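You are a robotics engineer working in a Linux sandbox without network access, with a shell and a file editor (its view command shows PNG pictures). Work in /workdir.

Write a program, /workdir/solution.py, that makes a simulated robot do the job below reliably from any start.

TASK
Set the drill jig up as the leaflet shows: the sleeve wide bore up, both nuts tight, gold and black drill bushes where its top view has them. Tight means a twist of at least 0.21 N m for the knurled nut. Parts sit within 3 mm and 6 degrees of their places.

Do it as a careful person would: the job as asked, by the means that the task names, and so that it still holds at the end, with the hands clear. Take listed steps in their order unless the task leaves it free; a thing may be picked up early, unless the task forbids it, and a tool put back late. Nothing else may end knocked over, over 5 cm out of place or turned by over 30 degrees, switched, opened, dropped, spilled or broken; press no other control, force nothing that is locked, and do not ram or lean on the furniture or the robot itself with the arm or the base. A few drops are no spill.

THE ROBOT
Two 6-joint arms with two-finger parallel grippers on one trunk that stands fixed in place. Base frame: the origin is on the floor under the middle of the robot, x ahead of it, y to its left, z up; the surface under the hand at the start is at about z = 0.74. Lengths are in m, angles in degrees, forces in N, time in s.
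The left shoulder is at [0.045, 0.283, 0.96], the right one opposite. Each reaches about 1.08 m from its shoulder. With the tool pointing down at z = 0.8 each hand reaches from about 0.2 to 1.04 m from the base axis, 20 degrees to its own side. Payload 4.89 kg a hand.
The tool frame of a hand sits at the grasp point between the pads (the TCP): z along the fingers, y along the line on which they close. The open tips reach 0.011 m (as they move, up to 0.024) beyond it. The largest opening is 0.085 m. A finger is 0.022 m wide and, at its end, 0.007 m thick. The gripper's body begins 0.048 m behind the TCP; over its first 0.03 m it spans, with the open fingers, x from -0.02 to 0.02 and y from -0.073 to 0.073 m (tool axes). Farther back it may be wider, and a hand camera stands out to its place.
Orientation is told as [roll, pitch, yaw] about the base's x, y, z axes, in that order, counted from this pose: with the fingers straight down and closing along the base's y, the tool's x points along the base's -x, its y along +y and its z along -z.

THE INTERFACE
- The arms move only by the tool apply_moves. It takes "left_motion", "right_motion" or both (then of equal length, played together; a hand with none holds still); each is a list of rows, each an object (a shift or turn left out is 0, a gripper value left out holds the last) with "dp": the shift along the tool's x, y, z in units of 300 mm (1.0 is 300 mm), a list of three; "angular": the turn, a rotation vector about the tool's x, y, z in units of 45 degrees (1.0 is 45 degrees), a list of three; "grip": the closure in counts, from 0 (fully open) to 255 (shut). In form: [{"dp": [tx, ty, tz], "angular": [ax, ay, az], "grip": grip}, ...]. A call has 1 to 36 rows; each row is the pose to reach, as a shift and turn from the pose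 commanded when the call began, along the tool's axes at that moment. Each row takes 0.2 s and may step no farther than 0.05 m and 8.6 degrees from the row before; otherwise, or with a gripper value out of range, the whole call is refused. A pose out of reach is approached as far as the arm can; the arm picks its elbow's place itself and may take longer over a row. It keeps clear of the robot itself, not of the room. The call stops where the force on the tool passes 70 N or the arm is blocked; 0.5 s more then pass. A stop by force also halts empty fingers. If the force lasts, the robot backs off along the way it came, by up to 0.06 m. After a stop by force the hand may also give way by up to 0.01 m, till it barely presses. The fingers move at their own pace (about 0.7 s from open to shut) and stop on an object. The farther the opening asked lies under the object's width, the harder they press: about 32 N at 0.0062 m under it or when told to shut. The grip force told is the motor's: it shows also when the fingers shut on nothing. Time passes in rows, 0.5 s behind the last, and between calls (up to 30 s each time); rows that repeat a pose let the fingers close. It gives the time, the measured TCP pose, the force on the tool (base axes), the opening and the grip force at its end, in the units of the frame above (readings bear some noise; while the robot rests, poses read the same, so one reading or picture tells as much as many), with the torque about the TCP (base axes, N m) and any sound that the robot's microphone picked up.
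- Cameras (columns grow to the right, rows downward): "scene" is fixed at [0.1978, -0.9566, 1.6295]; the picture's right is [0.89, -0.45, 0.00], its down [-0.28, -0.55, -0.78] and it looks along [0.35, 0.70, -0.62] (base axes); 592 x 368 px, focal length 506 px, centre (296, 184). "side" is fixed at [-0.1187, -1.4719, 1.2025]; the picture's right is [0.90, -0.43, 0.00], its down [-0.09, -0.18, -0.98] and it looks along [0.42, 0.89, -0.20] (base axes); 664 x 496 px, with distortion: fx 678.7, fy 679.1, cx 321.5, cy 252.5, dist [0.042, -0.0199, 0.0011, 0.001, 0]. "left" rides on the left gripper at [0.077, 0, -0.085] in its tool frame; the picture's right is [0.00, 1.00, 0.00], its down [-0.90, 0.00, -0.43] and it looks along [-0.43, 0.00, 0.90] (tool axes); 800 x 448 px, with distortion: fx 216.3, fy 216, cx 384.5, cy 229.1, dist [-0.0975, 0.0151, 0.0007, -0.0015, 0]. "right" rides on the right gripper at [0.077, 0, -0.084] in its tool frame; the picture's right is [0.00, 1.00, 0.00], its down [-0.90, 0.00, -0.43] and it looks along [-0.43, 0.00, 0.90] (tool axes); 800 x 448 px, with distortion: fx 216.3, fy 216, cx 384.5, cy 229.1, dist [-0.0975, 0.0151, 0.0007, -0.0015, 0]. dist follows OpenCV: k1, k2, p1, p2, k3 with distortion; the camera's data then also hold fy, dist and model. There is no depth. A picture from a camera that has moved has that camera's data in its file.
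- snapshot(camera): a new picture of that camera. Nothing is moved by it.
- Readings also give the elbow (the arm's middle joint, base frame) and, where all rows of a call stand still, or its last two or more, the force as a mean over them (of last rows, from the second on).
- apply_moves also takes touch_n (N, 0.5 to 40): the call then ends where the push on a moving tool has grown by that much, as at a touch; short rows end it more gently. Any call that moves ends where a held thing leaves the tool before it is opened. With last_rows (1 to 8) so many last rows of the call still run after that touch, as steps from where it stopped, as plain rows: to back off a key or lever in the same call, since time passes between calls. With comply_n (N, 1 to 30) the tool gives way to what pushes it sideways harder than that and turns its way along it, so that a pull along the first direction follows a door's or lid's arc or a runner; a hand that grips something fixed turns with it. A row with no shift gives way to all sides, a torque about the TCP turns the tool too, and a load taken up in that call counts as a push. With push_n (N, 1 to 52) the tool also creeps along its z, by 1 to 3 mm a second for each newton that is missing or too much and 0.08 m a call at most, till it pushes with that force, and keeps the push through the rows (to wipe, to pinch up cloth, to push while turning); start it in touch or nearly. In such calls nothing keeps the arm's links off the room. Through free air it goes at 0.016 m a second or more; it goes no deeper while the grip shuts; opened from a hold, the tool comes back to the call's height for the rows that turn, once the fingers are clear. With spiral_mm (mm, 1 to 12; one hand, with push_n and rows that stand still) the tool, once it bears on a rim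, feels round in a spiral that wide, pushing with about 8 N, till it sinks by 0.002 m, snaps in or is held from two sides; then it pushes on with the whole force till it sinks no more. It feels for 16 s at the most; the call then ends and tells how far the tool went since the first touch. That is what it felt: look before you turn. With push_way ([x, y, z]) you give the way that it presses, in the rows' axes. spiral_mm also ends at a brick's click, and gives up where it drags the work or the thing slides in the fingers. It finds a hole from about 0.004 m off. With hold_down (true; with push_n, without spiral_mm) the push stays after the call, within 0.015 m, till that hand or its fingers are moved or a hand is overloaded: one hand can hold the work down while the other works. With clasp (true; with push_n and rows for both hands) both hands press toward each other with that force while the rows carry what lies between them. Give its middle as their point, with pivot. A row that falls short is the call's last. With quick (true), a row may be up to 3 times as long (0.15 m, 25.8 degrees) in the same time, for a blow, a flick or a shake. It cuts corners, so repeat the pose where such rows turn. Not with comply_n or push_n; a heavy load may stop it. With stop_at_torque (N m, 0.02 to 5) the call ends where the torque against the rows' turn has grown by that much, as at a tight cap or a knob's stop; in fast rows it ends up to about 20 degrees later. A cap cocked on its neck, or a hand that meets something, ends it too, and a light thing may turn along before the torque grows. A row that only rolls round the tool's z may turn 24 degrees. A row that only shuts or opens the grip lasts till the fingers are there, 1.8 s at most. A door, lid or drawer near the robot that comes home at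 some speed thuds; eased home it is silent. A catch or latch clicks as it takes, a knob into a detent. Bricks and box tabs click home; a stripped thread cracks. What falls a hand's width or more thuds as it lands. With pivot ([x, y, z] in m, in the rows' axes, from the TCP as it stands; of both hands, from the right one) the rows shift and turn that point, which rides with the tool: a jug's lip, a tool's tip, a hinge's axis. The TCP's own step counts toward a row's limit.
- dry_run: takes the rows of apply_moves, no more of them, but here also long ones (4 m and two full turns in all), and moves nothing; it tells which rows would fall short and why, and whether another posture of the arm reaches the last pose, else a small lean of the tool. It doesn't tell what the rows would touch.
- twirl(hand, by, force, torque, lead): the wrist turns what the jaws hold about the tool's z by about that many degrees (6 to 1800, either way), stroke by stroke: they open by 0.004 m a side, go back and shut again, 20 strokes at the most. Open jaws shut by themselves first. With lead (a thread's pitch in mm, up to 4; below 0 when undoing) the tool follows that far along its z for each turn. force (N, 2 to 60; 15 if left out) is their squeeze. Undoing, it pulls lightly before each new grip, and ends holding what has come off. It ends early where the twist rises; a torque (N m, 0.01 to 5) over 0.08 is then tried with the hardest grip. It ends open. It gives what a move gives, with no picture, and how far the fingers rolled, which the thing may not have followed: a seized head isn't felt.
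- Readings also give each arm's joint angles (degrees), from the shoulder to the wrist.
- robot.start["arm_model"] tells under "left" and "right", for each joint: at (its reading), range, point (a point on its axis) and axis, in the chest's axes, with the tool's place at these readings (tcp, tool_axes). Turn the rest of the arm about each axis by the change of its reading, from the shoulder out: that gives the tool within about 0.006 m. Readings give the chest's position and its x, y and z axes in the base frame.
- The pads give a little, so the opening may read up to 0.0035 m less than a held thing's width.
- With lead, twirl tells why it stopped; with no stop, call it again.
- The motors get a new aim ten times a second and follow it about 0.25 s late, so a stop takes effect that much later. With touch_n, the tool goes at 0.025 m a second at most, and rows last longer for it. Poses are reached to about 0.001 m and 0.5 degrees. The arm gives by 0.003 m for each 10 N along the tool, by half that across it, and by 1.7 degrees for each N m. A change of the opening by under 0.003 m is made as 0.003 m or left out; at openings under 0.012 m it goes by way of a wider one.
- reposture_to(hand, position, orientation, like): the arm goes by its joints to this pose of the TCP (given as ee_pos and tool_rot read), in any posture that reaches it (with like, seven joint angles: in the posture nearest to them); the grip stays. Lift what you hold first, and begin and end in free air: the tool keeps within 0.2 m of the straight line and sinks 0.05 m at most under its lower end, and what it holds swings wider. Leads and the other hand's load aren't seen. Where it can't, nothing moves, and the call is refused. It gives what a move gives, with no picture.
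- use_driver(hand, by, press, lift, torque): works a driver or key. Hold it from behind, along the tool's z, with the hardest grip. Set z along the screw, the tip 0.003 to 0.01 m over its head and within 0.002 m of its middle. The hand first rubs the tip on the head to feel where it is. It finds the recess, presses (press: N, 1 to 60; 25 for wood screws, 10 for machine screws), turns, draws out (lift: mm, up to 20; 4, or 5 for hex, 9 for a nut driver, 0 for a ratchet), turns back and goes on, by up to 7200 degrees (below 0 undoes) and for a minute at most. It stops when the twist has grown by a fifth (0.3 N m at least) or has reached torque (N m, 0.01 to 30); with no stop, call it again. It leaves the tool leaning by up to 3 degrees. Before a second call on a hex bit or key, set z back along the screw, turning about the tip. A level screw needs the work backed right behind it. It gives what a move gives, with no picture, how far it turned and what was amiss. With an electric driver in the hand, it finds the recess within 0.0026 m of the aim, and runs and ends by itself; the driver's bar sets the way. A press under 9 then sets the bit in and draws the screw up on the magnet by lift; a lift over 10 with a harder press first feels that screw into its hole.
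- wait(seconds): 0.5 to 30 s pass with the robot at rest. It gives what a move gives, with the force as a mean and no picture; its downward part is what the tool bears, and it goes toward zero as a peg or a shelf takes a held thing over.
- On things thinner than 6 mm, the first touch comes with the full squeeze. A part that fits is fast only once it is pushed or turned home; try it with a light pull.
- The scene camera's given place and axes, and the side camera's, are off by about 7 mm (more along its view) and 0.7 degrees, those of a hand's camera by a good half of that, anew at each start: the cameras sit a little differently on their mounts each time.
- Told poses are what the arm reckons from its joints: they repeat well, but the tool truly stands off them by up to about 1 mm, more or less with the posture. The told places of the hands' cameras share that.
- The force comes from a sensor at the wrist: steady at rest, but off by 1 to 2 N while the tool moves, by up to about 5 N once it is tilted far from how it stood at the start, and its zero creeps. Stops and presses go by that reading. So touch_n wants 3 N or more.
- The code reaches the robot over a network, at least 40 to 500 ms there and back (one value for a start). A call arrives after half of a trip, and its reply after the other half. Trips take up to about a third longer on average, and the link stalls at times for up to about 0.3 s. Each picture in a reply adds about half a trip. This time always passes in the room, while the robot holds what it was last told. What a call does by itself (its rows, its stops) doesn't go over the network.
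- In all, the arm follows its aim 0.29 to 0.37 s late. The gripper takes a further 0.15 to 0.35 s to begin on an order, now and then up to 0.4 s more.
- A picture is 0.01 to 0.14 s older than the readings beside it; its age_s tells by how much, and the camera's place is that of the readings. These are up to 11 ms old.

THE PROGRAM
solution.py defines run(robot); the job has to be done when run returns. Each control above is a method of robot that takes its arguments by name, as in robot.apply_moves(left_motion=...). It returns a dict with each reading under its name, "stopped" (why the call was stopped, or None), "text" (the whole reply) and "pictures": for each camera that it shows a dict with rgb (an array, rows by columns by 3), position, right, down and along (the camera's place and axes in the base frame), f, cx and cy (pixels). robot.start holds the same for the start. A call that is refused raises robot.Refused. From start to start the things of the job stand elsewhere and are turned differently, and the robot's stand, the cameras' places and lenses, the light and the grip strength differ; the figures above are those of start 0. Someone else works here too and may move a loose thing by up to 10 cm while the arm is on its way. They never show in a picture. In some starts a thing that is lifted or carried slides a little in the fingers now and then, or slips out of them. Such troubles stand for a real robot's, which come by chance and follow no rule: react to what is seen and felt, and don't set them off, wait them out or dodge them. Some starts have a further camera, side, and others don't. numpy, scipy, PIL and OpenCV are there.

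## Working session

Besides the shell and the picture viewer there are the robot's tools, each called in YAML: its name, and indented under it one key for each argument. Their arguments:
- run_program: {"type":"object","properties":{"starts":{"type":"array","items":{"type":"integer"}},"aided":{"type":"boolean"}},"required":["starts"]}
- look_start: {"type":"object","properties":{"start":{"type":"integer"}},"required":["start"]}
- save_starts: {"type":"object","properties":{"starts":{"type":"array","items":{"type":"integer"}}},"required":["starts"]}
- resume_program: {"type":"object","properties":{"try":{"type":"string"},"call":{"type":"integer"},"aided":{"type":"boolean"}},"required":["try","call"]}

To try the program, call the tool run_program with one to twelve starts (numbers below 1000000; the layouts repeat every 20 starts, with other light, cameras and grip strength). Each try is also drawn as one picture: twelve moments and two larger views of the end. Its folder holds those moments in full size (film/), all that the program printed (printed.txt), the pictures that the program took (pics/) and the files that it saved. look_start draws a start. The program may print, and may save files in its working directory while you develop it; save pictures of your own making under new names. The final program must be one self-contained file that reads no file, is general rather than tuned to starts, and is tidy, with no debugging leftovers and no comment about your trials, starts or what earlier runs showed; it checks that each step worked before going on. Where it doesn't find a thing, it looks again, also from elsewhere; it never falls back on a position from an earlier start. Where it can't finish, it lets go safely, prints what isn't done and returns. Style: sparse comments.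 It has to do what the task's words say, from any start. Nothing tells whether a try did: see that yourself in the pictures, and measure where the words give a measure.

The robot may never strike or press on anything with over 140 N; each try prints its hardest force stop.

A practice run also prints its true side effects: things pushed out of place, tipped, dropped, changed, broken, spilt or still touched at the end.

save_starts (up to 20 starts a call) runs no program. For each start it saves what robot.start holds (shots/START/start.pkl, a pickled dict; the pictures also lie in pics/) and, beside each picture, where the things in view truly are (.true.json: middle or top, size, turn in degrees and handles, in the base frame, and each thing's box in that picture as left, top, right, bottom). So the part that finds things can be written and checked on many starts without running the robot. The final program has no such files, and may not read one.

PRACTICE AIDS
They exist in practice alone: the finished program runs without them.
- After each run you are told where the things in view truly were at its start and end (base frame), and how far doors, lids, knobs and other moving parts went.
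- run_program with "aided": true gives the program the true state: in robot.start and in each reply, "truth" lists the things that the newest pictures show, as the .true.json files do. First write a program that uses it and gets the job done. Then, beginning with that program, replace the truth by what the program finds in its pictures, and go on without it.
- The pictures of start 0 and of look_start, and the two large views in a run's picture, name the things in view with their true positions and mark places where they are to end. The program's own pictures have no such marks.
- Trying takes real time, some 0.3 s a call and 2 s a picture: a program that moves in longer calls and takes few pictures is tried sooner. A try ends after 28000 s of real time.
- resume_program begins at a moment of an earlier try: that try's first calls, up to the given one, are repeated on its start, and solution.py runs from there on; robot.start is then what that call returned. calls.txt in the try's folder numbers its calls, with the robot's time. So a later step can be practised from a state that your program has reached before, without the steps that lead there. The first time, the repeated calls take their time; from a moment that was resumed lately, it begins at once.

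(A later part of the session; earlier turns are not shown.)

```bash
cd /workdir && cat src/f_job.py
```

```text
# ---------------------------------------------------------------- the job

PLATE_FOOT, PLATE_TOP, NUT_FOOT, THREAD_START = 59, 73, 77, 85
THREAD_PITCH, RUN_DOWN = 1.25, (THREAD_START - NUT_FOOT) * MM
SNUG, TIGHT, FIRM = 0.12, 0.23, 0.33  # twists, N m


class Job:
    def __init__(self, robot):
        self.robot, self.scene = robot, Scene()
        self.hands = [Hand(robot, side, self.scene) for side in ('right', 'left')]
        self.planner = Planner(self.scene)
        self.setbacks = (Trouble, robot.Refused, ValueError, IndexError, cv2.error)  # the last three: a failed fit
        self.seats = [Seat(SLEEVE, 0, 0, BASE_TOP, BOSS_TOP)]
        self.seats += [Seat(PILLAR, s * PILLAR_HOLE, 0, 8, BASE_TOP) for s in SIGNS]
        self.seats += [Seat(SPACER, s * STUD, 0, BASE_TOP, STUD_TOP) for s in SIGNS]
        self.seats += [Seat(PLATE, 0, 0, PLATE_FOOT, STUD_TOP)]
        self.seats += [Seat(WASHER, s * STUD, 0, PLATE_TOP, STUD_TOP) for s in SIGNS]
        self.seats += [Seat(NUT, s * STUD, 0, THREAD_START, STUD_TOP) for s in SIGNS]

    def use(self, hand):
        for other in self.hands:
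            if other is not hand:
                other.park()
        return hand

    def hands_for(self, point):
        """Both hands, the better placed one first."""
        return sorted(self.hands, key=lambda hand: -hand.outward * point[1] - 0.05 * (not hand.parked))

    def attempt(self, step, tries):
        """Repeats a step until it has gone through and returned something."""
        for number in range(tries):
            try:
                if result := step(number):
                    return result
            except self.setbacks as trouble:
                print(f'Trying again: {trouble}.')
                self.recover()
        raise Unfinished('a step failed again and again')

    def recover(self):
        for hand in self.hands:
            for number in range(5):
                try:
                    hand.refresh()
                    if hand.part and number < 3:
                        self.set_down(hand, self.planner.put_aside(hand))
                    elif hand.part:
                        self.lower(hand, np.r_[hand.pose[:2], self.scene.level, hand.pose[3:]])
                    hand.back_off()
                    break
                except self.setbacks as trouble:
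                    print(f'Also: {trouble}.')

    # ------------------------------------------------------------ looking

    def views(self, hand, eyes, count=None):
        """Pictures from those of these places of the camera, each with the hand's yaw, that there is room for."""
        self.use(hand)
        views = (hand.view_from(hand.aim([x, y, self.scene.level + height], yaw)) for x, y, height, yaw in eyes)
        return list(islice(filter(None, views), count))

    def find_jig(self, number):
        scene, views = self.scene, []
        for hand in self.hands[::-1]:
            views += self.views(hand, [(0.45 + 0.06 * number * (-1) ** number, hand.outward * y, 0.53, 0)
                                       for y in (0.24, 0.08)])
        scene.base = scene.find_base(views)
        scene.survey_room(views)
        return True

    def gauge(self, hand, number):
        """Measures the jig's base, and with it the hand's camera, by sight and touch. Returns the wider views."""
        scene = self.scene
        x, y, _ = scene.base.centre
        height, hand.camera.lens[:] = 0.205 + 0.015 * number, 0
        close = self.views(hand, [(x, y + 0.03, height, -90), (x - 0.07, y, height, 0), (x, y - 0.03, height, 90)])
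        if len(close) < 2:
            raise Trouble("the jig's base can't be seen from near by")
        base, spread = scene.find_base(close) if number else scene.base, [0.01, 0.01, 0, 0, 0, 0.05]
        base, share = fit_edges(base, close, spread, (24, 18, 13, 9, 6, 4, 2, 1.5), calibrate=True)
        if share < 0.75 - 0.1 * number:
            raise Trouble("the jig's base is not clear")
        boss = base.world((BOSS_TOP * MM - BASE.half) * UP)
        base.centre[2] += hand.feel(boss, base.axes, 0.015) - boss[2]
        wide = self.sweep(hand, number)
        hand.jig, _ = fit_edges(base, close + wide, spread, (5, 3, 2, 1.5), calibrate=True)
        scene.base = Thing(BASE, np.mean([other.jig.centre for other in self.hands if other.jig], 0), base.axes)
        scene.level = scene.base.centre[2] - BASE.half
        return wide

    def sweep(self, hand, number):
        """Pictures of this hand's half of the table."""
        x, y, _ = self.scene.base.centre
        dx, dy, yaw = ((0, 0, 0), (0.05, 0.06, 25), (-0.04, -0.05, -25))[number % 3]
        places = ((0.09, 0.09), (-0.15, 0.09), (-0.15, 0.32), (0.09, 0.32))
        return self.views(hand, [(x + u + dx, y + hand.outward * (v + dy), 0.28, yaw) for u, v in places])

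    def open_seats(self):
        """Where a part might be in place already."""
        seats = [seat for seat in self.seats if not seat.part]
        kinds = (GOLD_BUSH, BLACK_BUSH) if seats[0].kind in (GOLD_BUSH, BLACK_BUSH) else (seats[0].kind,)
        return [Thing(kind, seat.on(self.scene.base).centre - depth * UP, UPRIGHT)
                for seat in seats if seat.kind in kinds
                for kind in kinds for depth in ((0, RUN_DOWN) if kind is NUT else (0,))]

    def survey(self, number, views=None):
        hands = sorted(self.hands, key=lambda hand: hand.parked)
        views = views or [view for hand in hands for view in self.sweep(hand, number)]
        self.scene.update(views, self.scene.low, self.scene.high, self.open_seats())

    def search(self, number):
        """Sweeps the table up to twice more, from elsewhere, while something hasn't been seen."""
        if number > 1 or not any(thing.lost for thing in (self.scene.holder, *self.scene.loose)):
            return True
        return self.survey(number + 1)

    def read_leaflet(self, number):
        leaflet = self.scene.leaflet
        target = leaflet.world(np.array([0.07 + 0.07 * (number // 3), (-0.08, 0.08, 0)[number % 3], 0]))
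        hand = self.use(self.hands_for(target)[0])
        yaw = np.degrees(np.arctan2(-leaflet.axes[0, 1], leaflet.axes[1, 1]))
        away = turn(np.radians(yaw) * UP) @ [-0.75, 0, 0.66]
        view = hand.view_from(hand.aim(target + 0.2 * away, yaw, -25))
        if not view:
            raise Trouble("the leaflet can't be seen from near by")
        return self.scene.read_bushes(view)

    def prepare(self):
        scene, views = self.scene, []
        self.attempt(self.find_jig, 4)
        for hand in self.hands:
            views += self.attempt(partial(self.gauge, hand), 4)
        with suppress(Trouble):
            scene.survey_room(views)
        for (ahead, left), kind in sorted(self.attempt(self.read_leaflet, 9).items()):
            self.seats.append(Seat(kind, left * BUSH_HOLE, -ahead * BUSH_HOLE, PLATE_FOOT, PLATE_TOP))
        scene.holder, *scene.loose = (unseen(kind) for kind in (HOLDER, *(seat.kind for seat in self.seats)))
        self.survey(0, views)
        self.attempt(self.search, 3)

    def close_views(self, point, number, count=2):
        hand = self.hands_for(point)[0]
        yaw = (0, 30, -30, 60, -60)[number % 5]
        height = max(0.2, self.scene.floor(point) - self.scene.level + 0.17)
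        offsets = ((-0.035, 0.07), (-0.035, -0.07), (-0.12, 0), (-0.1, -0.15), (0.03, -0.17), (-0.16, -0.08))
        places = [(point + turn(np.radians(yaw) * UP) @ [ahead, out * hand.outward, 0])[:2] for ahead, out in offsets]
        places[:2] = sorted(places[:2], key=lambda place: norm(place - hand.pose[:2]))
        views = self.views(hand, [(*place, height, yaw) for place in places], count)
        if len(views) < 2:
            raise Trouble('there is no room for a close look')
        return views

    def locate(self, seat, number):
        """The loose part for this seat, seen just now from near by."""
        scene, surveys = self.scene, 0
        goal, parts = seat.on(scene.base).centre, [part for part in scene.loose if part.kind is seat.kind]
        for part in parts:
            if not part.lost and scene.misses(part) > 1:
                part.lost = True
                self.survey(number)
        for look in range(number, number + 10):
            part = min(parts, key=lambda p: (p.lost and not p.dropped, not p.dropped, norm(p.centre - goal)))
            if not part.lost or part.dropped:
                point, dropped, part.dropped = part.centre, part.dropped, False
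                views = self.close_views(point, look, 3 if dropped or part.tilt > 5 else 2)
                if not part.lost and not scene.shows(part, views):
                    views += self.close_views(point, look + 2, 3)
                    part.lost = not scene.shows(part, views)
                scene.update(views, point[:2] - 0.12, point[:2] + 0.12, self.open_seats())
                if part.lost and dropped:
                    self.survey(look)
                elif not part.lost and norm((part.centre - point)[:2]) < 0.04:
                    return part
            elif surveys < 5:
                surveys += 1
                self.survey(number + surveys)
            else:
                raise Unfinished(f'a {seat.kind.name} is not to be found')
        raise Trouble(f'the {seat.kind.name} is not clear from near by')

    def sighted(self, part, view):
        """The part where this picture shows it, if that is about where it is expected."""
        others = [other for other in self.scene.things(part) if other.near(part, 0.05)]
        match = Match(part, [view], others)
        fit, share = fit_edges(part, [view], ON_TOP, (4, 2, 1.5), others)
        on_edges = norm(fit.centre - part.centre) < 0.004 and share > 0.5
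        if part.tilt > 10 and part.kind is not PLATE:
            best = match.climb(moves_of(part, False))
            return part if on_edges or best.quality() > 0.2 and norm(best.thing.centre - part.centre) < 0.007 else None
        quality = match.quality()
        if on_edges and quality > 0:
            return fit
        return part if quality > 0.55 else None

    # ------------------------------------------------------------ handling

    def pick(self, plan, part):
        hand = self.use(plan.hand)
        self.planner.failed.append(plan.pick)
        hover = drawn_back(plan.pick, 0.045)
        hand.travel(hover, plan.opening)
        hand.settle(hover, MM)
        seen = self.sighted(part, hand.look())
        if not seen:
            raise Trouble(f'the {part.kind.name} is no longer where it was')
        axes = seen.axes @ part.axes.T if part.kind is PLATE else np.eye(3)
        pose = tool_pose(seen.centre + axes @ (plan.pick[:3] - part.centre), axes @ tool_axes(plan.pick))
        hand.settle(drawn_back(pose, 0.035))
        touched = hand.move(drawn_back(pose, 0.004), pose, step=(0.004, 0.001), touch_n=6)
        if norm((hand.pose - pose)[:3]) > (0.003 if touched else 0.005):
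            raise Trouble(f'the fingers did not get round the {part.kind.name}')
        if touched:
            hand.move(drawn_back(hand.pose, MM))
        hand.set_fingers(255)
        if not -0.004 < hand.width - plan.hold.span < 0.003:
            hand.set_fingers(closure(max(plan.opening, hand.width + 0.005)))
            raise Trouble(f'the fingers did not close on the {part.kind.name}')
        centre = (seen.centre - hand.pose[:3]) @ tool_axes(hand.pose)
        hand.part, hand.hold, part.lost = part, Thing(part.kind, centre * [1, 0, 1], plan.hold.axes), True
        if hand.move(shifted(hand.pose, 0.02 * UP), step=0.005, touch_n=25):
            self.release(hand)
            raise Trouble(f'the {part.kind.name} is caught')
        self.planner.failed.pop()

    def release(self, hand):
        part, hand.part = hand.part, None
        part.adopt(hand.carried(hand.pose))
        hand.set_fingers(closure(hand.hold.span + 0.007))
        hand.go(drawn_back(hand.pose, 0.012), drawn_back(hand.pose, 0.045), step=(0.004, 0.02))

    def lower(self, hand, pose):
        """Lets go where the part first touches on the way down to this pose."""
        hand.move(shifted(pose, 0.009 * UP), pose, step=(0.002, 0.001), touch_n=4)
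        hand.move(shifted(hand.pose, 0.5 * MM * UP))
        self.release(hand)

    def set_down(self, hand, target):
        part, pose = hand.part, holding(hand.hold, target)
        self.planner.failed.append(pose)
        hand.travel(shifted(pose, (0.02 + hand.headroom) * UP))
        self.lower(hand, shifted(pose, -0.003 * UP))
        self.planner.failed.pop()
        part.adopt(target)

    def check_hold(self, hand):
        """Looks whether the plate has slid or swung in the fingers."""
        view, held, axes = hand.look(), hand.carried(hand.pose), tool_axes(hand.pose)
        fit, share = fit_edges(held, [view], IN_FINGERS, (12, 8, 5, 3, 2, 1.5), frame=axes)
        if share > 0.55 and norm(fit.skin - held.skin, axis=1).max() > 0.002:
            hand.hold = Thing(PLATE, (fit.centre - hand.pose[:3]) @ axes, axes.T @ fit.axes)
        if fit.tilt > 5 if share > 0.55 else Match(held, [view], ()).quality() < 0.6:
            raise Trouble('the plate has slid in the fingers')

    def insert(self, hand, target, depth):
        """Brings the part in the hand down into its seat."""
        hand.travel(shifted(holding(hand.hold, target), (depth + 0.018 + hand.headroom) * UP))
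        if target.kind is PLATE:
            self.check_hold(hand)
        pose = holding(hand.hold, target)
        hand.settle(shifted(pose, (depth + 0.008) * UP))
        heights = sorted({depth + 0.003, max(depth - 0.004, 0.003), 0.003, -0.002}, reverse=True)
        steps = [0.001 if height < 0 or depth - 0.005 < height < depth else 0.003 for height in heights]
        hand.move(*(shifted(pose, height * UP) for height in heights), step=steps, touch_n=4 if depth < 0.01 else 8)
        entered, sunk = max(0.0025, min(0.008, depth - 0.006)), np.inf
        for width in (3, 5):
            short = hand.pose[2] - pose[2]
            if short < 0.0025 or short < entered and sunk < 0.002:
                break
            hand.move(hand.pose, hand.pose, hand.pose, push_n=12, spiral_mm=width,
                      push_way=(-UP @ tool_axes(hand.pose)).tolist())
            sunk = pose[2] + short - hand.pose[2]
        if hand.pose[2] - pose[2] > entered or norm((hand.pose - pose)[:2]) > 0.0065:
            raise Trouble(f'the {target.kind.name} did not go in')

    def drag_out(self, part):
        """Draws a part that leaves the fingers no room into the open, under the fingertips."""
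        hand, pose, shift = self.planner.drag(self.hands_for(part.centre), part)
        self.use(hand).travel(drawn_back(pose, 0.04), 0.007)
        part.dropped = True
        hand.move(drawn_back(pose, 0.008), drawn_back(pose, -0.004), step=(0.004, 0.001), touch_n=4)
        hand.move(shifted(hand.pose, shift), step=0.003, push_n=5)
        hand.go(drawn_back(hand.pose, 0.04), step=0.01)

    def feel_top(self, hand, seat):
        """How far the part in this seat stands above where it should end."""
        top = seat.on(self.use(hand).jig).centre + (seat.kind.half - RUN_DOWN * (seat.kind is NUT)) * UP
        proud = hand.feel(top, hand.jig.axes, 0.016) - top[2]
        if proud < -0.0025:
            raise Trouble(f'the {seat.kind.name} is not in its seat')
        return proud

    def reach_round_nut(self, hand, seat, proud):
        hand.hold = next(holds(NUT, [0]))[1]
        pose = holding(hand.hold, Thing(NUT, seat.on(hand.jig).centre + (proud - RUN_DOWN) * UP, UPRIGHT))
        self.use(hand).travel(drawn_back(pose, 0.03), NUT.width + 0.012)
        hand.settle(drawn_back(pose, 0.025))
        if hand.move(pose, step=0.003, touch_n=6):
            raise Trouble('a finger met something beside the nut')

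    def pull_tight(self, hand):
        """Turns the nut on with the hardest grip, till it is firm or the fingers slip. Tells whether it is tight."""
        hand.go(np.r_[hand.pose[:3], 0, 0, np.clip(hand.pose[5], 0, 90)])
        zero, twists = hand.read('torque')[2], []
        hand.set_fingers(255)
        if abs(hand.width - NUT.width) > 0.004:
            hand.set_fingers(closure(NUT.width + 0.012))
            raise Trouble('the fingers did not close on the nut')
        while len(twists) < 28 and max(twists, default=0) < zero + FIRM:
            hand.go(hand.pose - [0, 0, 0, 0, 0, 2.5])
            twists.append(hand.read('torque')[2])
        hand.set_fingers(closure(NUT.width + 0.012))
        twist = max(twists) - (zero + hand.read('torque')[2]) / 2
        print(f'The nut took a twist of {twist:.2f} N m.')
        return twist > TIGHT

    def twist(self, hand, snug=False):
        """Runs the nut between the fingers down, unless it is snug already, and tightens it."""
        hand.part = None
        for _ in range(7):
            if snug and self.pull_tight(hand):
                return hand.go(shifted(hand.pose, 0.04 * UP), step=0.01)
            snug = hand.note(self.robot.twirl(hand=hand.side, by=1080, torque=SNUG, lead=THREAD_PITCH))
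        raise Trouble('the nut does not get tight')

    def undo(self, hand, nut):
        for _ in range(3):
            hand.note(self.robot.twirl(hand=hand.side, by=-1080, force=40, lead=-THREAD_PITCH))
            if abs(hand.width - NUT.width) < 0.004:
                hand.part, nut.lost = nut, True
                return

    def tighten(self, hand, seat, nut):
        """Runs a nut down and feels whether it has come all the way; one that has jammed is taken off again."""
        nut.adopt(seat.on(self.scene.base))
        nut.dropped = True
        if not hand.part:
            self.reach_round_nut(hand, seat, self.feel_top(hand, seat))
        self.twist(hand)
        proud = self.feel_top(hand, seat)
        if proud > 0.0025:
            self.reach_round_nut(hand, seat, proud)
            self.undo(hand, nut)
            raise Trouble(f'the nut jammed {proud / MM:.0f} mm too high')
        nut.centre[2] -= RUN_DOWN
        for other in self.seats:
            if other.kind is NUT and other.part:
                self.reach_round_nut(hand, other, 0)
                self.twist(hand, snug=True)
        nut.dropped = False

    def confirm(self, hand, seat, part, look):
        """Makes sure that the part is in its seat: by its edges or, failing that, by touch."""
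        part.adopt(seat.on(hand.jig))
        seen = self.sighted(part, hand.look()) if look else part
        part.lost = part.dropped = True
        self.scene.doubts.append(part.centre)
        doubtful = seen is part and seat.kind in (PILLAR, GOLD_BUSH, BLACK_BUSH)
        if not seen or doubtful and self.feel_top(hand, seat) > 0.0025:
            raise Trouble(f'the {seat.kind.name} is not in its seat')
        self.scene.doubts.pop()
        part.adopt(seat.on(self.scene.base))

    def fill(self, seat, number):
        """One step toward having a part in this seat. True once it is there."""
        part = self.locate(seat, number)
        offset = part.centre - seat.on(self.scene.base).centre
        hand = self.hands_for(part.centre)[0]
        away = norm(offset[:2]) > 0.004 or not -0.01 < offset[2] < 0.004 or part.tilt > 5
        if away:
            self.scene.doubts.append(part.centre)
            plan = self.planner.plan(self.hands_for(part.centre), part, seat)
            if not plan:
                return self.drag_out(part)
            hand = plan.hand
            self.pick(plan, part)
            self.scene.doubts.pop()
            if not plan.seated:
                return self.set_down(hand, plan.target)
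            self.insert(hand, plan.target, seat.depth)
        if seat.kind is NUT:
            self.tighten(hand, seat, part)
        else:
            if away:
                self.release(hand)
            self.confirm(hand, seat, part, look=away)
        self.scene.loose.remove(part)
        self.scene.fitted.append(part)
        seat.part = part
        return True

    def look_over(self, number):
        """A last look from above. A seat whose nut or bush doesn't show counts as open again."""
        scene = self.scene
        views = self.close_views(scene.base.centre, number)
        for seat in self.seats:
            if seat.kind in (NUT, GOLD_BUSH, BLACK_BUSH) and not any(self.sighted(seat.part, view) for view in views):
                print(f'A {seat.kind.name} does not show in its seat.')
                scene.fitted.remove(seat.part)
                scene.loose.append(seat.part)
                seat.part.dropped, seat.part = True, None
        return True

    def run(self):
        self.prepare()
        for _ in range(2):
            for seat in self.seats:
                if not seat.part:
                    self.attempt(partial(self.fill, seat), 20)
            self.attempt(self.look_over, 3)
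            if all(seat.part for seat in self.seats):
                return
        raise Unfinished("the last look doesn't show every part in its seat")

    def leave(self):
        """Puts down what is still held, and takes the hands clear."""
        self.recover()
        for hand in self.hands * 2:
            with suppress(*self.setbacks):
                hand.park()


def run(robot):
    job = Job(robot)
    try:
        job.run()
    except Unfinished as reason:
        left = [seat.kind.name for seat in job.seats if not seat.part]
        print(f'Not done, because {reason}. Still to fit: {", ".join(left)}.')
    finally:
        job.leave()
```

```bash
cd /workdir && cat src/d_arm.py src/e_plan.py
```

```text
# ---------------------------------------------------------------- the arms

FINGERS_DOWN = np.diag([-1.0, 1.0, -1.0])
WIDE_OPEN = 0.085
TRUNK_FRONT = 0.16  # a wrist behind this may meet the trunk or the other arm


def tool_axes(pose):
    return Rotation.from_euler('xyz', pose[3:], degrees=True).as_matrix() @ FINGERS_DOWN


def tool_pose(tcp, axes):
    return np.r_[tcp, Rotation.from_matrix(axes @ FINGERS_DOWN).as_euler('xyz', degrees=True)]


def shifted(pose, shift):
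    return pose + np.r_[shift, 0, 0, 0]


def drawn_back(pose, length):
    return shifted(pose, -length * tool_axes(pose)[:, 2])


def closure(width):
    return int(np.clip(round((WIDE_OPEN - width) / 0.000333), 0, 255))


@cache
def hand_skin(width):
    """Points on the gripper and its camera, in the tool's axes."""
    gap, tip = width / 2 / MM, tip_reach(width) / MM
    widest = 62 + 0.28 * gap
    finger = [(22, gap, gap + 8, tip - 38, tip, 5), (28, gap, gap + 31, tip - 60, tip - 39, 9),
              (40, gap / 2 + 4, (gap + 31 + widest) / 2, tip - 78, tip - 60, 10)]
    boxes = [(Solid((wide, outer - inner), back, front, at=(0, side * (inner + outer) / 2)), step)
             for wide, inner, outer, back, front, step in finger for side in SIGNS]
    boxes += [(Solid((40, 2 * widest), -90, -52), 11), (Solid((80, 80), -215, -88), 20),
              (Solid((66, 60), -130, -79, at=(69, 0)), 12), (Solid((30, 44), -130, -78, at=(-45, 0)), 12)]
    return np.vstack([box.skin(step * MM) for box, step in boxes])


class Linkage:
    """The arm's joints, to tell what it reaches and where its links then are."""

    def __init__(self, model, start):
        chest, axes = np.array(start['chest position']), np.array(start['chest axes']).T
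        self.at, self.range = np.radians(model['at']), np.radians(model['range'])
        self.points, self.axes = np.array(model['point']) @ axes.T + chest, np.array(model['axis']) @ axes.T
        self.tcp, self.tool = axes @ model['tcp'] + chest, axes @ np.array(model['tool_axes']).T

    def forward(self, joints):
        rotation, shift, points, axes = np.eye(3), np.zeros(3), [], []
        for point, axis, angle in zip(self.points, self.axes, joints - self.at):
            points.append(rotation @ point + shift)
            axes.append(rotation @ axis)
            rotation = turn(axes[-1] * angle) @ rotation
            shift = points[-1] - rotation @ point
        return np.array(points), np.array(axes), rotation @ self.tcp + shift, rotation @ self.tool

    def links(self, pose):
        """Points along the forearm and wrist with the tool at this pose; None if it is out of easy reach."""
        joints, wanted = self.at.copy(), tool_axes(pose)
        for _ in range(40):
            points, axes, tcp, tool = self.forward(joints)
            error = np.r_[pose[:3] - tcp, 0.3 * cv2.Rodrigues(wanted @ tool.T)[0].ravel()]
            if norm(error) < 0.002:
                break
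            jacobian = np.c_[np.cross(axes, tcp - points), 0.3 * axes].T
            change = jacobian.T @ np.linalg.solve(jacobian @ jacobian.T + 2e-4 * np.eye(6), error)
            joints += change / max(1, np.abs(change).max() / 0.3)
        else:
            return None
        slack = np.minimum(joints - self.range[:, 0], self.range[:, 1] - joints)[np.ptp(self.range, axis=1) > 0]
        if slack.min() < np.radians(8) or abs(np.sin(joints[5])) < 0.35:
            return None
        if points[4:, 0].min() < TRUNK_FRONT:
            return None
        return np.vstack([np.linspace(a, b, 5) for a, b in zip(points[3:-1], points[4:])])


class Hand:
    def __init__(self, robot, side, scene):
        self.robot, self.side, self.scene = robot, side, scene
        self.outward = 1 if side == 'left' else -1
        self.linkage = Linkage(robot.start['arm_model'][side], robot.start)
        self.reading, self.camera = robot.start, Camera()
        self.part = self.hold = None  # the part in the fingers, and its place in the tool's axes
        self.jig = None  # the jig's base as this arm reckons it
        self.parked = False

    def read(self, name):
        return np.array(self.reading[f'{self.side}_{name}'], float)

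    @property
    def width(self):
        return round(float(self.read('width')), 3)

    @property
    def pose(self):
        pose = np.r_[self.read('ee_pos'), self.read('tool_rot')]
        change = self.read('joint angles') - np.degrees(self.linkage.at)
        yaw = self.robot.start[self.side + '_tool_rot'][2] + (change * self.linkage.axes[:, 2])[[0, -1]].sum()
        pose[5] += 360 * round((yaw - pose[5]) / 360)
        return pose

    @property
    def headroom(self):
        """The long plate is carried higher, for it may swing in the fingers."""
        return 0.03 if self.part and self.part.kind is PLATE else 0.0

    def carried(self, pose):
        axes = tool_axes(pose)
        return Thing(self.hold.kind, pose[:3] + axes @ self.hold.centre, axes @ self.hold.axes)

    def rows(self, poses, grip=None):
        now = self.pose
        axes = tool_axes(now)
        return [{'dp': (axes.T @ (pose - now)[:3] / 0.3).tolist(),
                 'angular': (Rotation.from_matrix(axes.T @ tool_axes(pose)).as_rotvec(degrees=True) / 45).tolist(),
                 **({} if grip is None else {'grip': grip})} for pose in poses]

    def note(self, reply):
        """Takes in a reply. Raises Trouble if the part has left the fingers."""
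        self.reading = reply
        if self.part and ('left the tool' in (reply['stopped'] or '') or self.width < self.hold.span - 0.005):
            part, self.part = self.part, None
            part.centre, part.dropped = self.carried(self.pose).centre, True
            raise Trouble(f'the {part.kind.name} slipped from the fingers')
        return reply['stopped']

    def move(self, *way, step=0.045, grip=None, **options):
        """Goes straight from pose to pose; step may be given for each. Returns why it stopped, if it did."""
        poses = [self.pose]
        for goal, length in zip(way, np.broadcast_to(step, len(way))):
            change = goal - poses[-1]
            count = int(np.ceil(max(norm(change[:3]) / length, norm(change[3:]) / 7.5, 1)))
            poses += list(np.linspace(poses[-1], goal, count + 1)[1:])
        poses, self.parked = poses[1:], False
        while poses:
            stop = self.note(self.robot.apply_moves(**{self.side + '_motion': self.rows(poses[:36], grip)}, **options))
            if stop:
                return stop
            poses = poses[36:]
            if poses and norm((poses[0] - self.pose)[:3]) > 0.049:
                return 'the arm fell short'
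        return None

    def go(self, *way, **options):
        """A move through free air."""
        stop = self.move(*way, **options)
        if stop or norm((self.pose - way[-1])[:3]) > 0.012:
            raise Trouble(f'the {self.side} arm did not get there: {stop or "out of reach"}')

    def settle(self, pose, tolerance=0.35 * MM):
        for _ in range(3):
            error = self.pose - pose
            if norm(error[:2]) < tolerance and abs(error[2]) < 2 * tolerance and np.abs(error[3:]).max() < 0.35:
                break
            self.go(pose, pose)

    def set_fingers(self, grip):
        self.move(self.pose, grip=grip)

    def look(self):
        picture = self.robot.snapshot(camera=self.side)['pictures'][self.side]
        pose = self.pose
        return View(picture, self.camera, (pose[:3], tool_axes(pose)), self.width, self.scene)

    def gaps(self, pose, width, things, load=None):
        """The hand's least distance from each solid nearby, from the table and from the walls."""
        points = hand_skin(round(width, 3)) @ tool_axes(pose).T + pose[:3]
        if load:
            points = np.vstack([points, load.skin[::3]])
        gaps = list(self.scene.walls(points).min(1))
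        for thing in things:
            near = points[norm(points - thing.centre, axis=1) < thing.kind.reach + 0.025]
            if len(near):
                local = thing.local(near)
                gaps += [solid.distance(local).min() for solid in thing.kind.solids]
        return np.array(gaps)

    def can_reach(self, pose):
        """Whether the arm gets there, and to just behind and above, with its links clear of the room."""
        behind = drawn_back(pose, 0.045)
        for trial in (pose, behind, shifted(behind, 0.04 * UP)):
            links = self.linkage.links(trial)
            if links is None:
                return False
            gaps = [self.scene.walls(links)] + [thing.distance(links) for thing in self.scene.things()]
            if min(gap.min() for gap in gaps) < 0.064:
                return False
        return True

    def travel(self, goal, opening=None):
        """Goes to a pose over the top of everything in the way; with a part, no higher than it has to."""
        start, things = self.pose, self.scene.things()
        width = max(self.width, opening or 0)
        count = int(max(norm((goal - start)[:2]) / 0.025, norm((goal - start)[3:]) / 7.5)) + 2
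        way = np.linspace(start, goal, count)
        if self.part:
            way[1:, 2] = min(start[2], goal[2] - self.headroom)
        for pose in way:
            left, right, back = np.minimum(self.gaps(pose, width, ())[1:], 0)
            pose[:2] += back, left - right
            for _ in range(60):
                gaps = self.gaps(pose, width, things, self.part and self.carried(pose))
                if gaps[0] > 0.045 and np.all(gaps[4:] > 0.016):
                    break
                pose[2] += 0.008
        need = maximum_filter(way[:, 2], 3) + self.headroom
        need[-1] = max(need[-1], goal[2])
        way[:, 2] = np.minimum(np.maximum.accumulate(need), np.maximum.accumulate(need[::-1])[::-1])
        if way[0, 2] > start[2] + 0.004 and start[2] < self.scene.level + 0.2:
            self.go(way[0], step=0.03)
        way = way[1:] if self.part else np.vstack([way[2:-1:2], way[-1]])
        self.go(*way, goal, goal, step=0.03 if self.part else 0.045, grip=None if opening is None else closure(opening))

    def aim(self, eye, yaw=0.0, pitch=0.0):
        """The pose that puts the camera at a place."""
        pose = np.r_[eye, 0, pitch, yaw]
        return shifted(pose, -tool_axes(pose) @ [0.077, 0, -0.085])

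    def view_from(self, pose):
        """A picture from this pose, or from a little higher; None if there is no room."""
        for _ in range(4):
            if self.gaps(pose, WIDE_OPEN, self.scene.things()).min() > 0.014:
                if not self.can_reach(pose):
                    return None
                self.travel(pose, WIDE_OPEN)
                return self.look()
            pose = shifted(pose, 0.02 * UP)
        return None

    def feel(self, point, axes, margin):
        """The height of a small top near this point, by a touch of the fingertips."""
        yaw = (np.degrees(np.arctan2(axes[1, 0], axes[0, 0])) - self.pose[5] + 90) % 180 - 90 + self.pose[5]
        pose = np.r_[point + tip_reach(0.007) * UP, 0, 0, yaw if abs(yaw) < 130 else yaw - 180 * np.sign(yaw)]
        self.travel(shifted(pose, (margin + 0.02) * UP), 0.007)
        self.settle(shifted(pose, margin * UP), MM)
        touched = self.move(shifted(pose, -0.012 * UP), step=0.001, touch_n=4)
        height = self.pose[2] - tip_reach(self.width)
        self.go(shifted(self.pose, 0.04 * UP), step=0.02)
        if not touched:
            raise Trouble('the fingertips felt nothing where they should')
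        return height

    def refresh(self):
        self.note(self.robot.wait(seconds=1))

    def back_off(self):
        if self.pose[2] < self.scene.level + 0.16:
            self.move(drawn_back(self.pose, 0.05), step=0.01, touch_n=15)

    def park(self):
        if not self.parked:
            self.travel(np.array([0.36, self.outward * 0.33, 1.34, 0, 0, 0]), WIDE_OPEN)
            self.parked = True


# ---------------------------------------------------------------- ways to hold a part

Plan = namedtuple('Plan', 'hand hold opening pick target seated')
RISES = (2.5 * MM, 8 * MM)  # how far above its place a part may be let go


class Seat:
    """A part's place on the jig. Its foot goes down from the height entry to the height foot (mm)."""

    def __init__(self, kind, x, y, foot, entry):
        self.kind, self.depth, self.part = kind, (entry - foot) * MM, None
        self.place = np.array([x, y, foot]) * MM + (kind.half - BASE.half) * UP

    def on(self, jig):
        return Thing(self.kind, jig.world(self.place), jig.axes)


def holding(hold, thing):
    """The tool's pose when a part, held like this, is where the thing is."""
    axes = thing.axes @ hold.axes.T
    return tool_pose(thing.centre - axes @ hold.centre, axes)


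def holds(kind, pitches, asides=(0,)):
    """Places of a part in the tool's axes, with the fingers at these angles to its axis, and their costs.

    asides: by how many mm the fingers may stand to one side of it."""
    middle, half = kind.body.centre, kind.body.half[2]
    line = middle + np.arange(MM / 2 - half, half, MM)[:, None] * UP
    for pitch, aside in product(pitches, asides):
        axes = (turn([0, np.radians(pitch), 0]) @ FINGERS_DOWN).T
        if pitch:
            shifts = product((-0.7, -0.35, 0, 0.35, 0.7), (-3, 0, 3, 7))
            options = [(middle + along * max(half, 0.008) * UP + depth * MM * axes[2], 1.0) for along, depth in shifts]
        else:
            options = [((kind.tips + rise * MM) * UP, rise / 3) for rise in (0, 2.3, 5)]
        for tips, cost in options:
            tips = tips + aside * MM * axes[0]
            x, _, z = ((line - tips) @ axes.T).T
            contact = np.sum((np.abs(x) < 0.010) & (z < (-1.5 * MM if pitch else 0))) * MM
            if contact >= min(0.006, half):
                cost += abs(aside) / 7 + bool(pitch) * 0.008 / contact
                yield cost, Thing(kind, tip_reach(kind.width) * UP - axes @ tips, axes)


def end_holds(kind):
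    """The same for a lying part that is taken by its ends."""
    for sign, aside, depth, slant in product(SIGNS, (0, -4, 4, -7.5, 7.5), (3, 0.4 * kind.width / MM), (0, -20, 20)):
        axes = np.array([[0, -sign, 0], [0, 0, sign], [-1, 0, 0]]) @ turn(np.radians(slant) * UP)
        centre = [aside * MM, 0, tip_reach(2 * kind.half) - depth * MM]
        yield abs(aside) / 7 + abs(slant) / 20 + 3 / depth, Thing(kind, centre, axes)


def look_alikes(thing):
    """The turns of a thing that leave it the same; a round one that lies keeps its y axis level."""
    for axes in (thing.axes, thing.axes * [1, -1, -1])[:1 + thing.kind.two_way]:
        if not thing.kind.body.round:
            spins = (0, np.pi)
        elif abs(axes[2, 2]) > 0.97:
            spins = np.radians(np.arange(0, 360, 15))
        else:
            spins = np.arctan2(axes[2, 1], axes[2, 0]) + np.array([0, np.pi])
        yield from (Thing(thing.kind, thing.centre, axes @ turn(spin * UP)) for spin in spins)


class Planner:
    def __init__(self, scene):
        self.scene, self.failed = scene, []

    def ranked(self, hand, hold, things, openings, rise=0.0):
        """The poses in which the hand has room at one of these things, best first: cost, pose, opening, thing."""
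        others, found = self.scene.things(), []
        for thing in (alike for thing in things for alike in look_alikes(thing)):
            if (thing.axes @ hold.axes.T)[2, 2] > -0.55:
                continue
            pose = shifted(holding(hold, thing), rise * UP)
            around = [other for other in others if norm(other.centre - thing.centre) > 1e-6]
            shut = hand.gaps(pose, hold.span, around)
            tried = sum(norm((pose - old)[:3]) < 0.01 and norm((pose - old)[3:]) < 20 for old in self.failed)
            if abs(pose[5]) > 165 or shut.min() < 0.5 * MM or tried > 1:
                continue
            for extra, opening in enumerate(openings):
                gaps = np.r_[shut, hand.gaps(pose, opening, around)]
                if gaps.min() > 0.5 * MM:
                    cost = np.exp(-gaps / 0.004).sum() / 2 + 0.6 * extra + 0.2 * (pose[5] / 110) ** 4 + 0.7 * tried
                    found.append((cost, pose, opening, thing))
        return sorted(found, key=lambda option: option[0])

    def spots(self, hand, kind, rest, near):
        """The part resting like this on a free stretch of the table."""
        scene = self.scene
        points = grid(np.arange(scene.low[0] + 0.09, scene.base.centre[0] + 0.1, 0.02),
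                      scene.base.centre[1] + hand.outward * np.arange(-0.1, 0.45, 0.02), scene.level).reshape(-1, 3)
        others = [other for other in scene.things() if norm(other.centre - near) > 1e-6]
        room = np.min([other.distance(points + 0.01 * UP) for other in others], 0)
        worth = np.minimum(room, kind.reach + 0.08) - 0.1 * norm((points - near)[:, :2], axis=1)
        height = kind.width / 2 if rest is LYING else kind.half
        yaws = np.arange(0, 360, 30) if rest is LYING or kind is PLATE else (0,)
        for _ in range(2):
            point = points[worth.argmax()]
            worth[norm(points - point, axis=1) < 0.1] = -np.inf
            for yaw in np.radians(yaws):
                thing = Thing(kind, point + height * UP, turn(yaw * UP) @ rest)
                free = all(other.distance(thing.skin).min() > 0.015 for other in others if other.near(thing, 0.02))
                if free and (rest is not LYING or self.can_raise(hand, thing)):
                    yield thing

    def can_raise(self, hand, thing):
        slanted = (next(holds(thing.kind, [pitch]))[1] for pitch in (-50, 50))
        return any(hand.can_reach(pose) for hold in slanted
                   for _, pose, _, _ in self.ranked(hand, hold, [thing], [thing.kind.width + 0.013], 0.01))

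    def best(self, hand, part, ways, targets, seated):
        options = []
        for cost, hold in ways:
            picks = self.ranked(hand, hold, [part], [min(hold.span + extra, WIDE_OPEN) for extra in (0.013, 0.006)])
            for rise in RISES[:2 - seated] if picks else ():
                places = self.ranked(hand, hold, targets, [hold.span + 0.007], rise)
                for pick, place in product(picks[:10], places[:10]):
                    total = cost + pick[0] + place[0] + abs(pick[1][5] - place[1][5]) / 900 + rise / MM
                    options.append((total, Plan(hand, hold, pick[2], pick[1], place[3], seated), place[1]))
                if places:
                    break
        verdicts = {}
        for _, plan, place in sorted(options, key=lambda option: option[0]):
            for pose in (plan.pick, place):
                if id(pose) not in verdicts:
                    verdicts[id(pose)] = hand.can_reach(pose)
                if not verdicts[id(pose)]:
                    break
            else:
                return plan
        return None

    @staticmethod
    def stages(part):
        """Holds, each set with how the part then rests on the table (None: in its seat), the most direct first."""
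        kind = part.kind

        def ways(pitches, asides=(0,)):
            return list(holds(kind, {sign * pitch for pitch in pitches for sign in SIGNS}, asides))

        if kind is PLATE or not part.leans:
            yield None, ways([0])
            yield None, ways({PILLAR: (20, 40, 50), PLATE: (15, 30)}.get(kind, ()))
        rests = [(UPRIGHT, (0, 20, 40, 50))] * (kind is not PILLAR)
        rests += [(LYING, (20, 40, 50, 70, 90, 130, 140)), (INVERTED, (180,))] * (kind not in (PLATE, WASHER))
        for (rest, pitches), asides in product(rests, ([0], [-7, 7])):
            yield rest, ways(pitches, asides)
        if kind not in (PLATE, WASHER, SLEEVE):
            yield LYING, list(end_holds(kind))

    def plan(self, hands, part, seat):
        """Straight to the seat if that can be done, else to the table, turned as far toward upright as possible."""
        for (rest, ways), hand in product(self.stages(part), hands):
            targets = [seat.on(hand.jig)] if rest is None else list(self.spots(hand, part.kind, rest, part.centre))
            if plan := self.best(hand, part, ways, targets, rest is None):
                return plan
        return None

    def drag(self, hands, part):
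        """A hand, its pose with the shut fingertips on top of the part, and the shift that takes it into the open."""
        skin, others = part.skin, self.scene.things(part)

        def room(shift):
            gaps = [min(other.distance(skin + share * shift).min() for other in others) for share in (0.2, 0.5, 1)]
            return sum(np.minimum(gaps, 0.02)) - (part.centre[0] + shift[0] < self.scene.low[0] + 0.05)

        shift = max(0.035 * compass(16), key=room)
        top = skin[skin[:, 2] > skin[:, 2].max() - MM].mean(0) + tip_reach(0.007) * UP
        for lean, hand in product((0, 15, 30), hands):
            axes = turn(np.radians(lean) * np.cross(UP, unit(shift)))
            poses = [tool_pose(top + shift / 10, axes @ turn(np.radians(yaw) * UP) @ FINGERS_DOWN)
                     for yaw in range(-120, 121, 15)]
            gaps = [min(hand.gaps(end, 0.007, others).min() for end in (pose, shifted(pose, shift))) for pose in poses]
            for index in np.argsort(gaps)[::-1]:
                if gaps[index] > MM and hand.can_reach(poses[index]):
                    return hand, poses[index], shift
        raise Trouble(f'there is no room to get at the {part.kind.name}')

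    def put_aside(self, hand):
        """A place on the table for the part in the hand."""
        for rest, rise in product((UPRIGHT, LYING, INVERTED), RISES):
            spots = self.spots(hand, hand.hold.kind, rest, hand.pose[:3])
            for _, pose, _, target in self.ranked(hand, hand.hold, spots, [hand.hold.span + 0.007], rise):
                if hand.can_reach(pose):
                    return target
        raise Trouble(f'there is no room to put the {hand.hold.kind.name} down')
```

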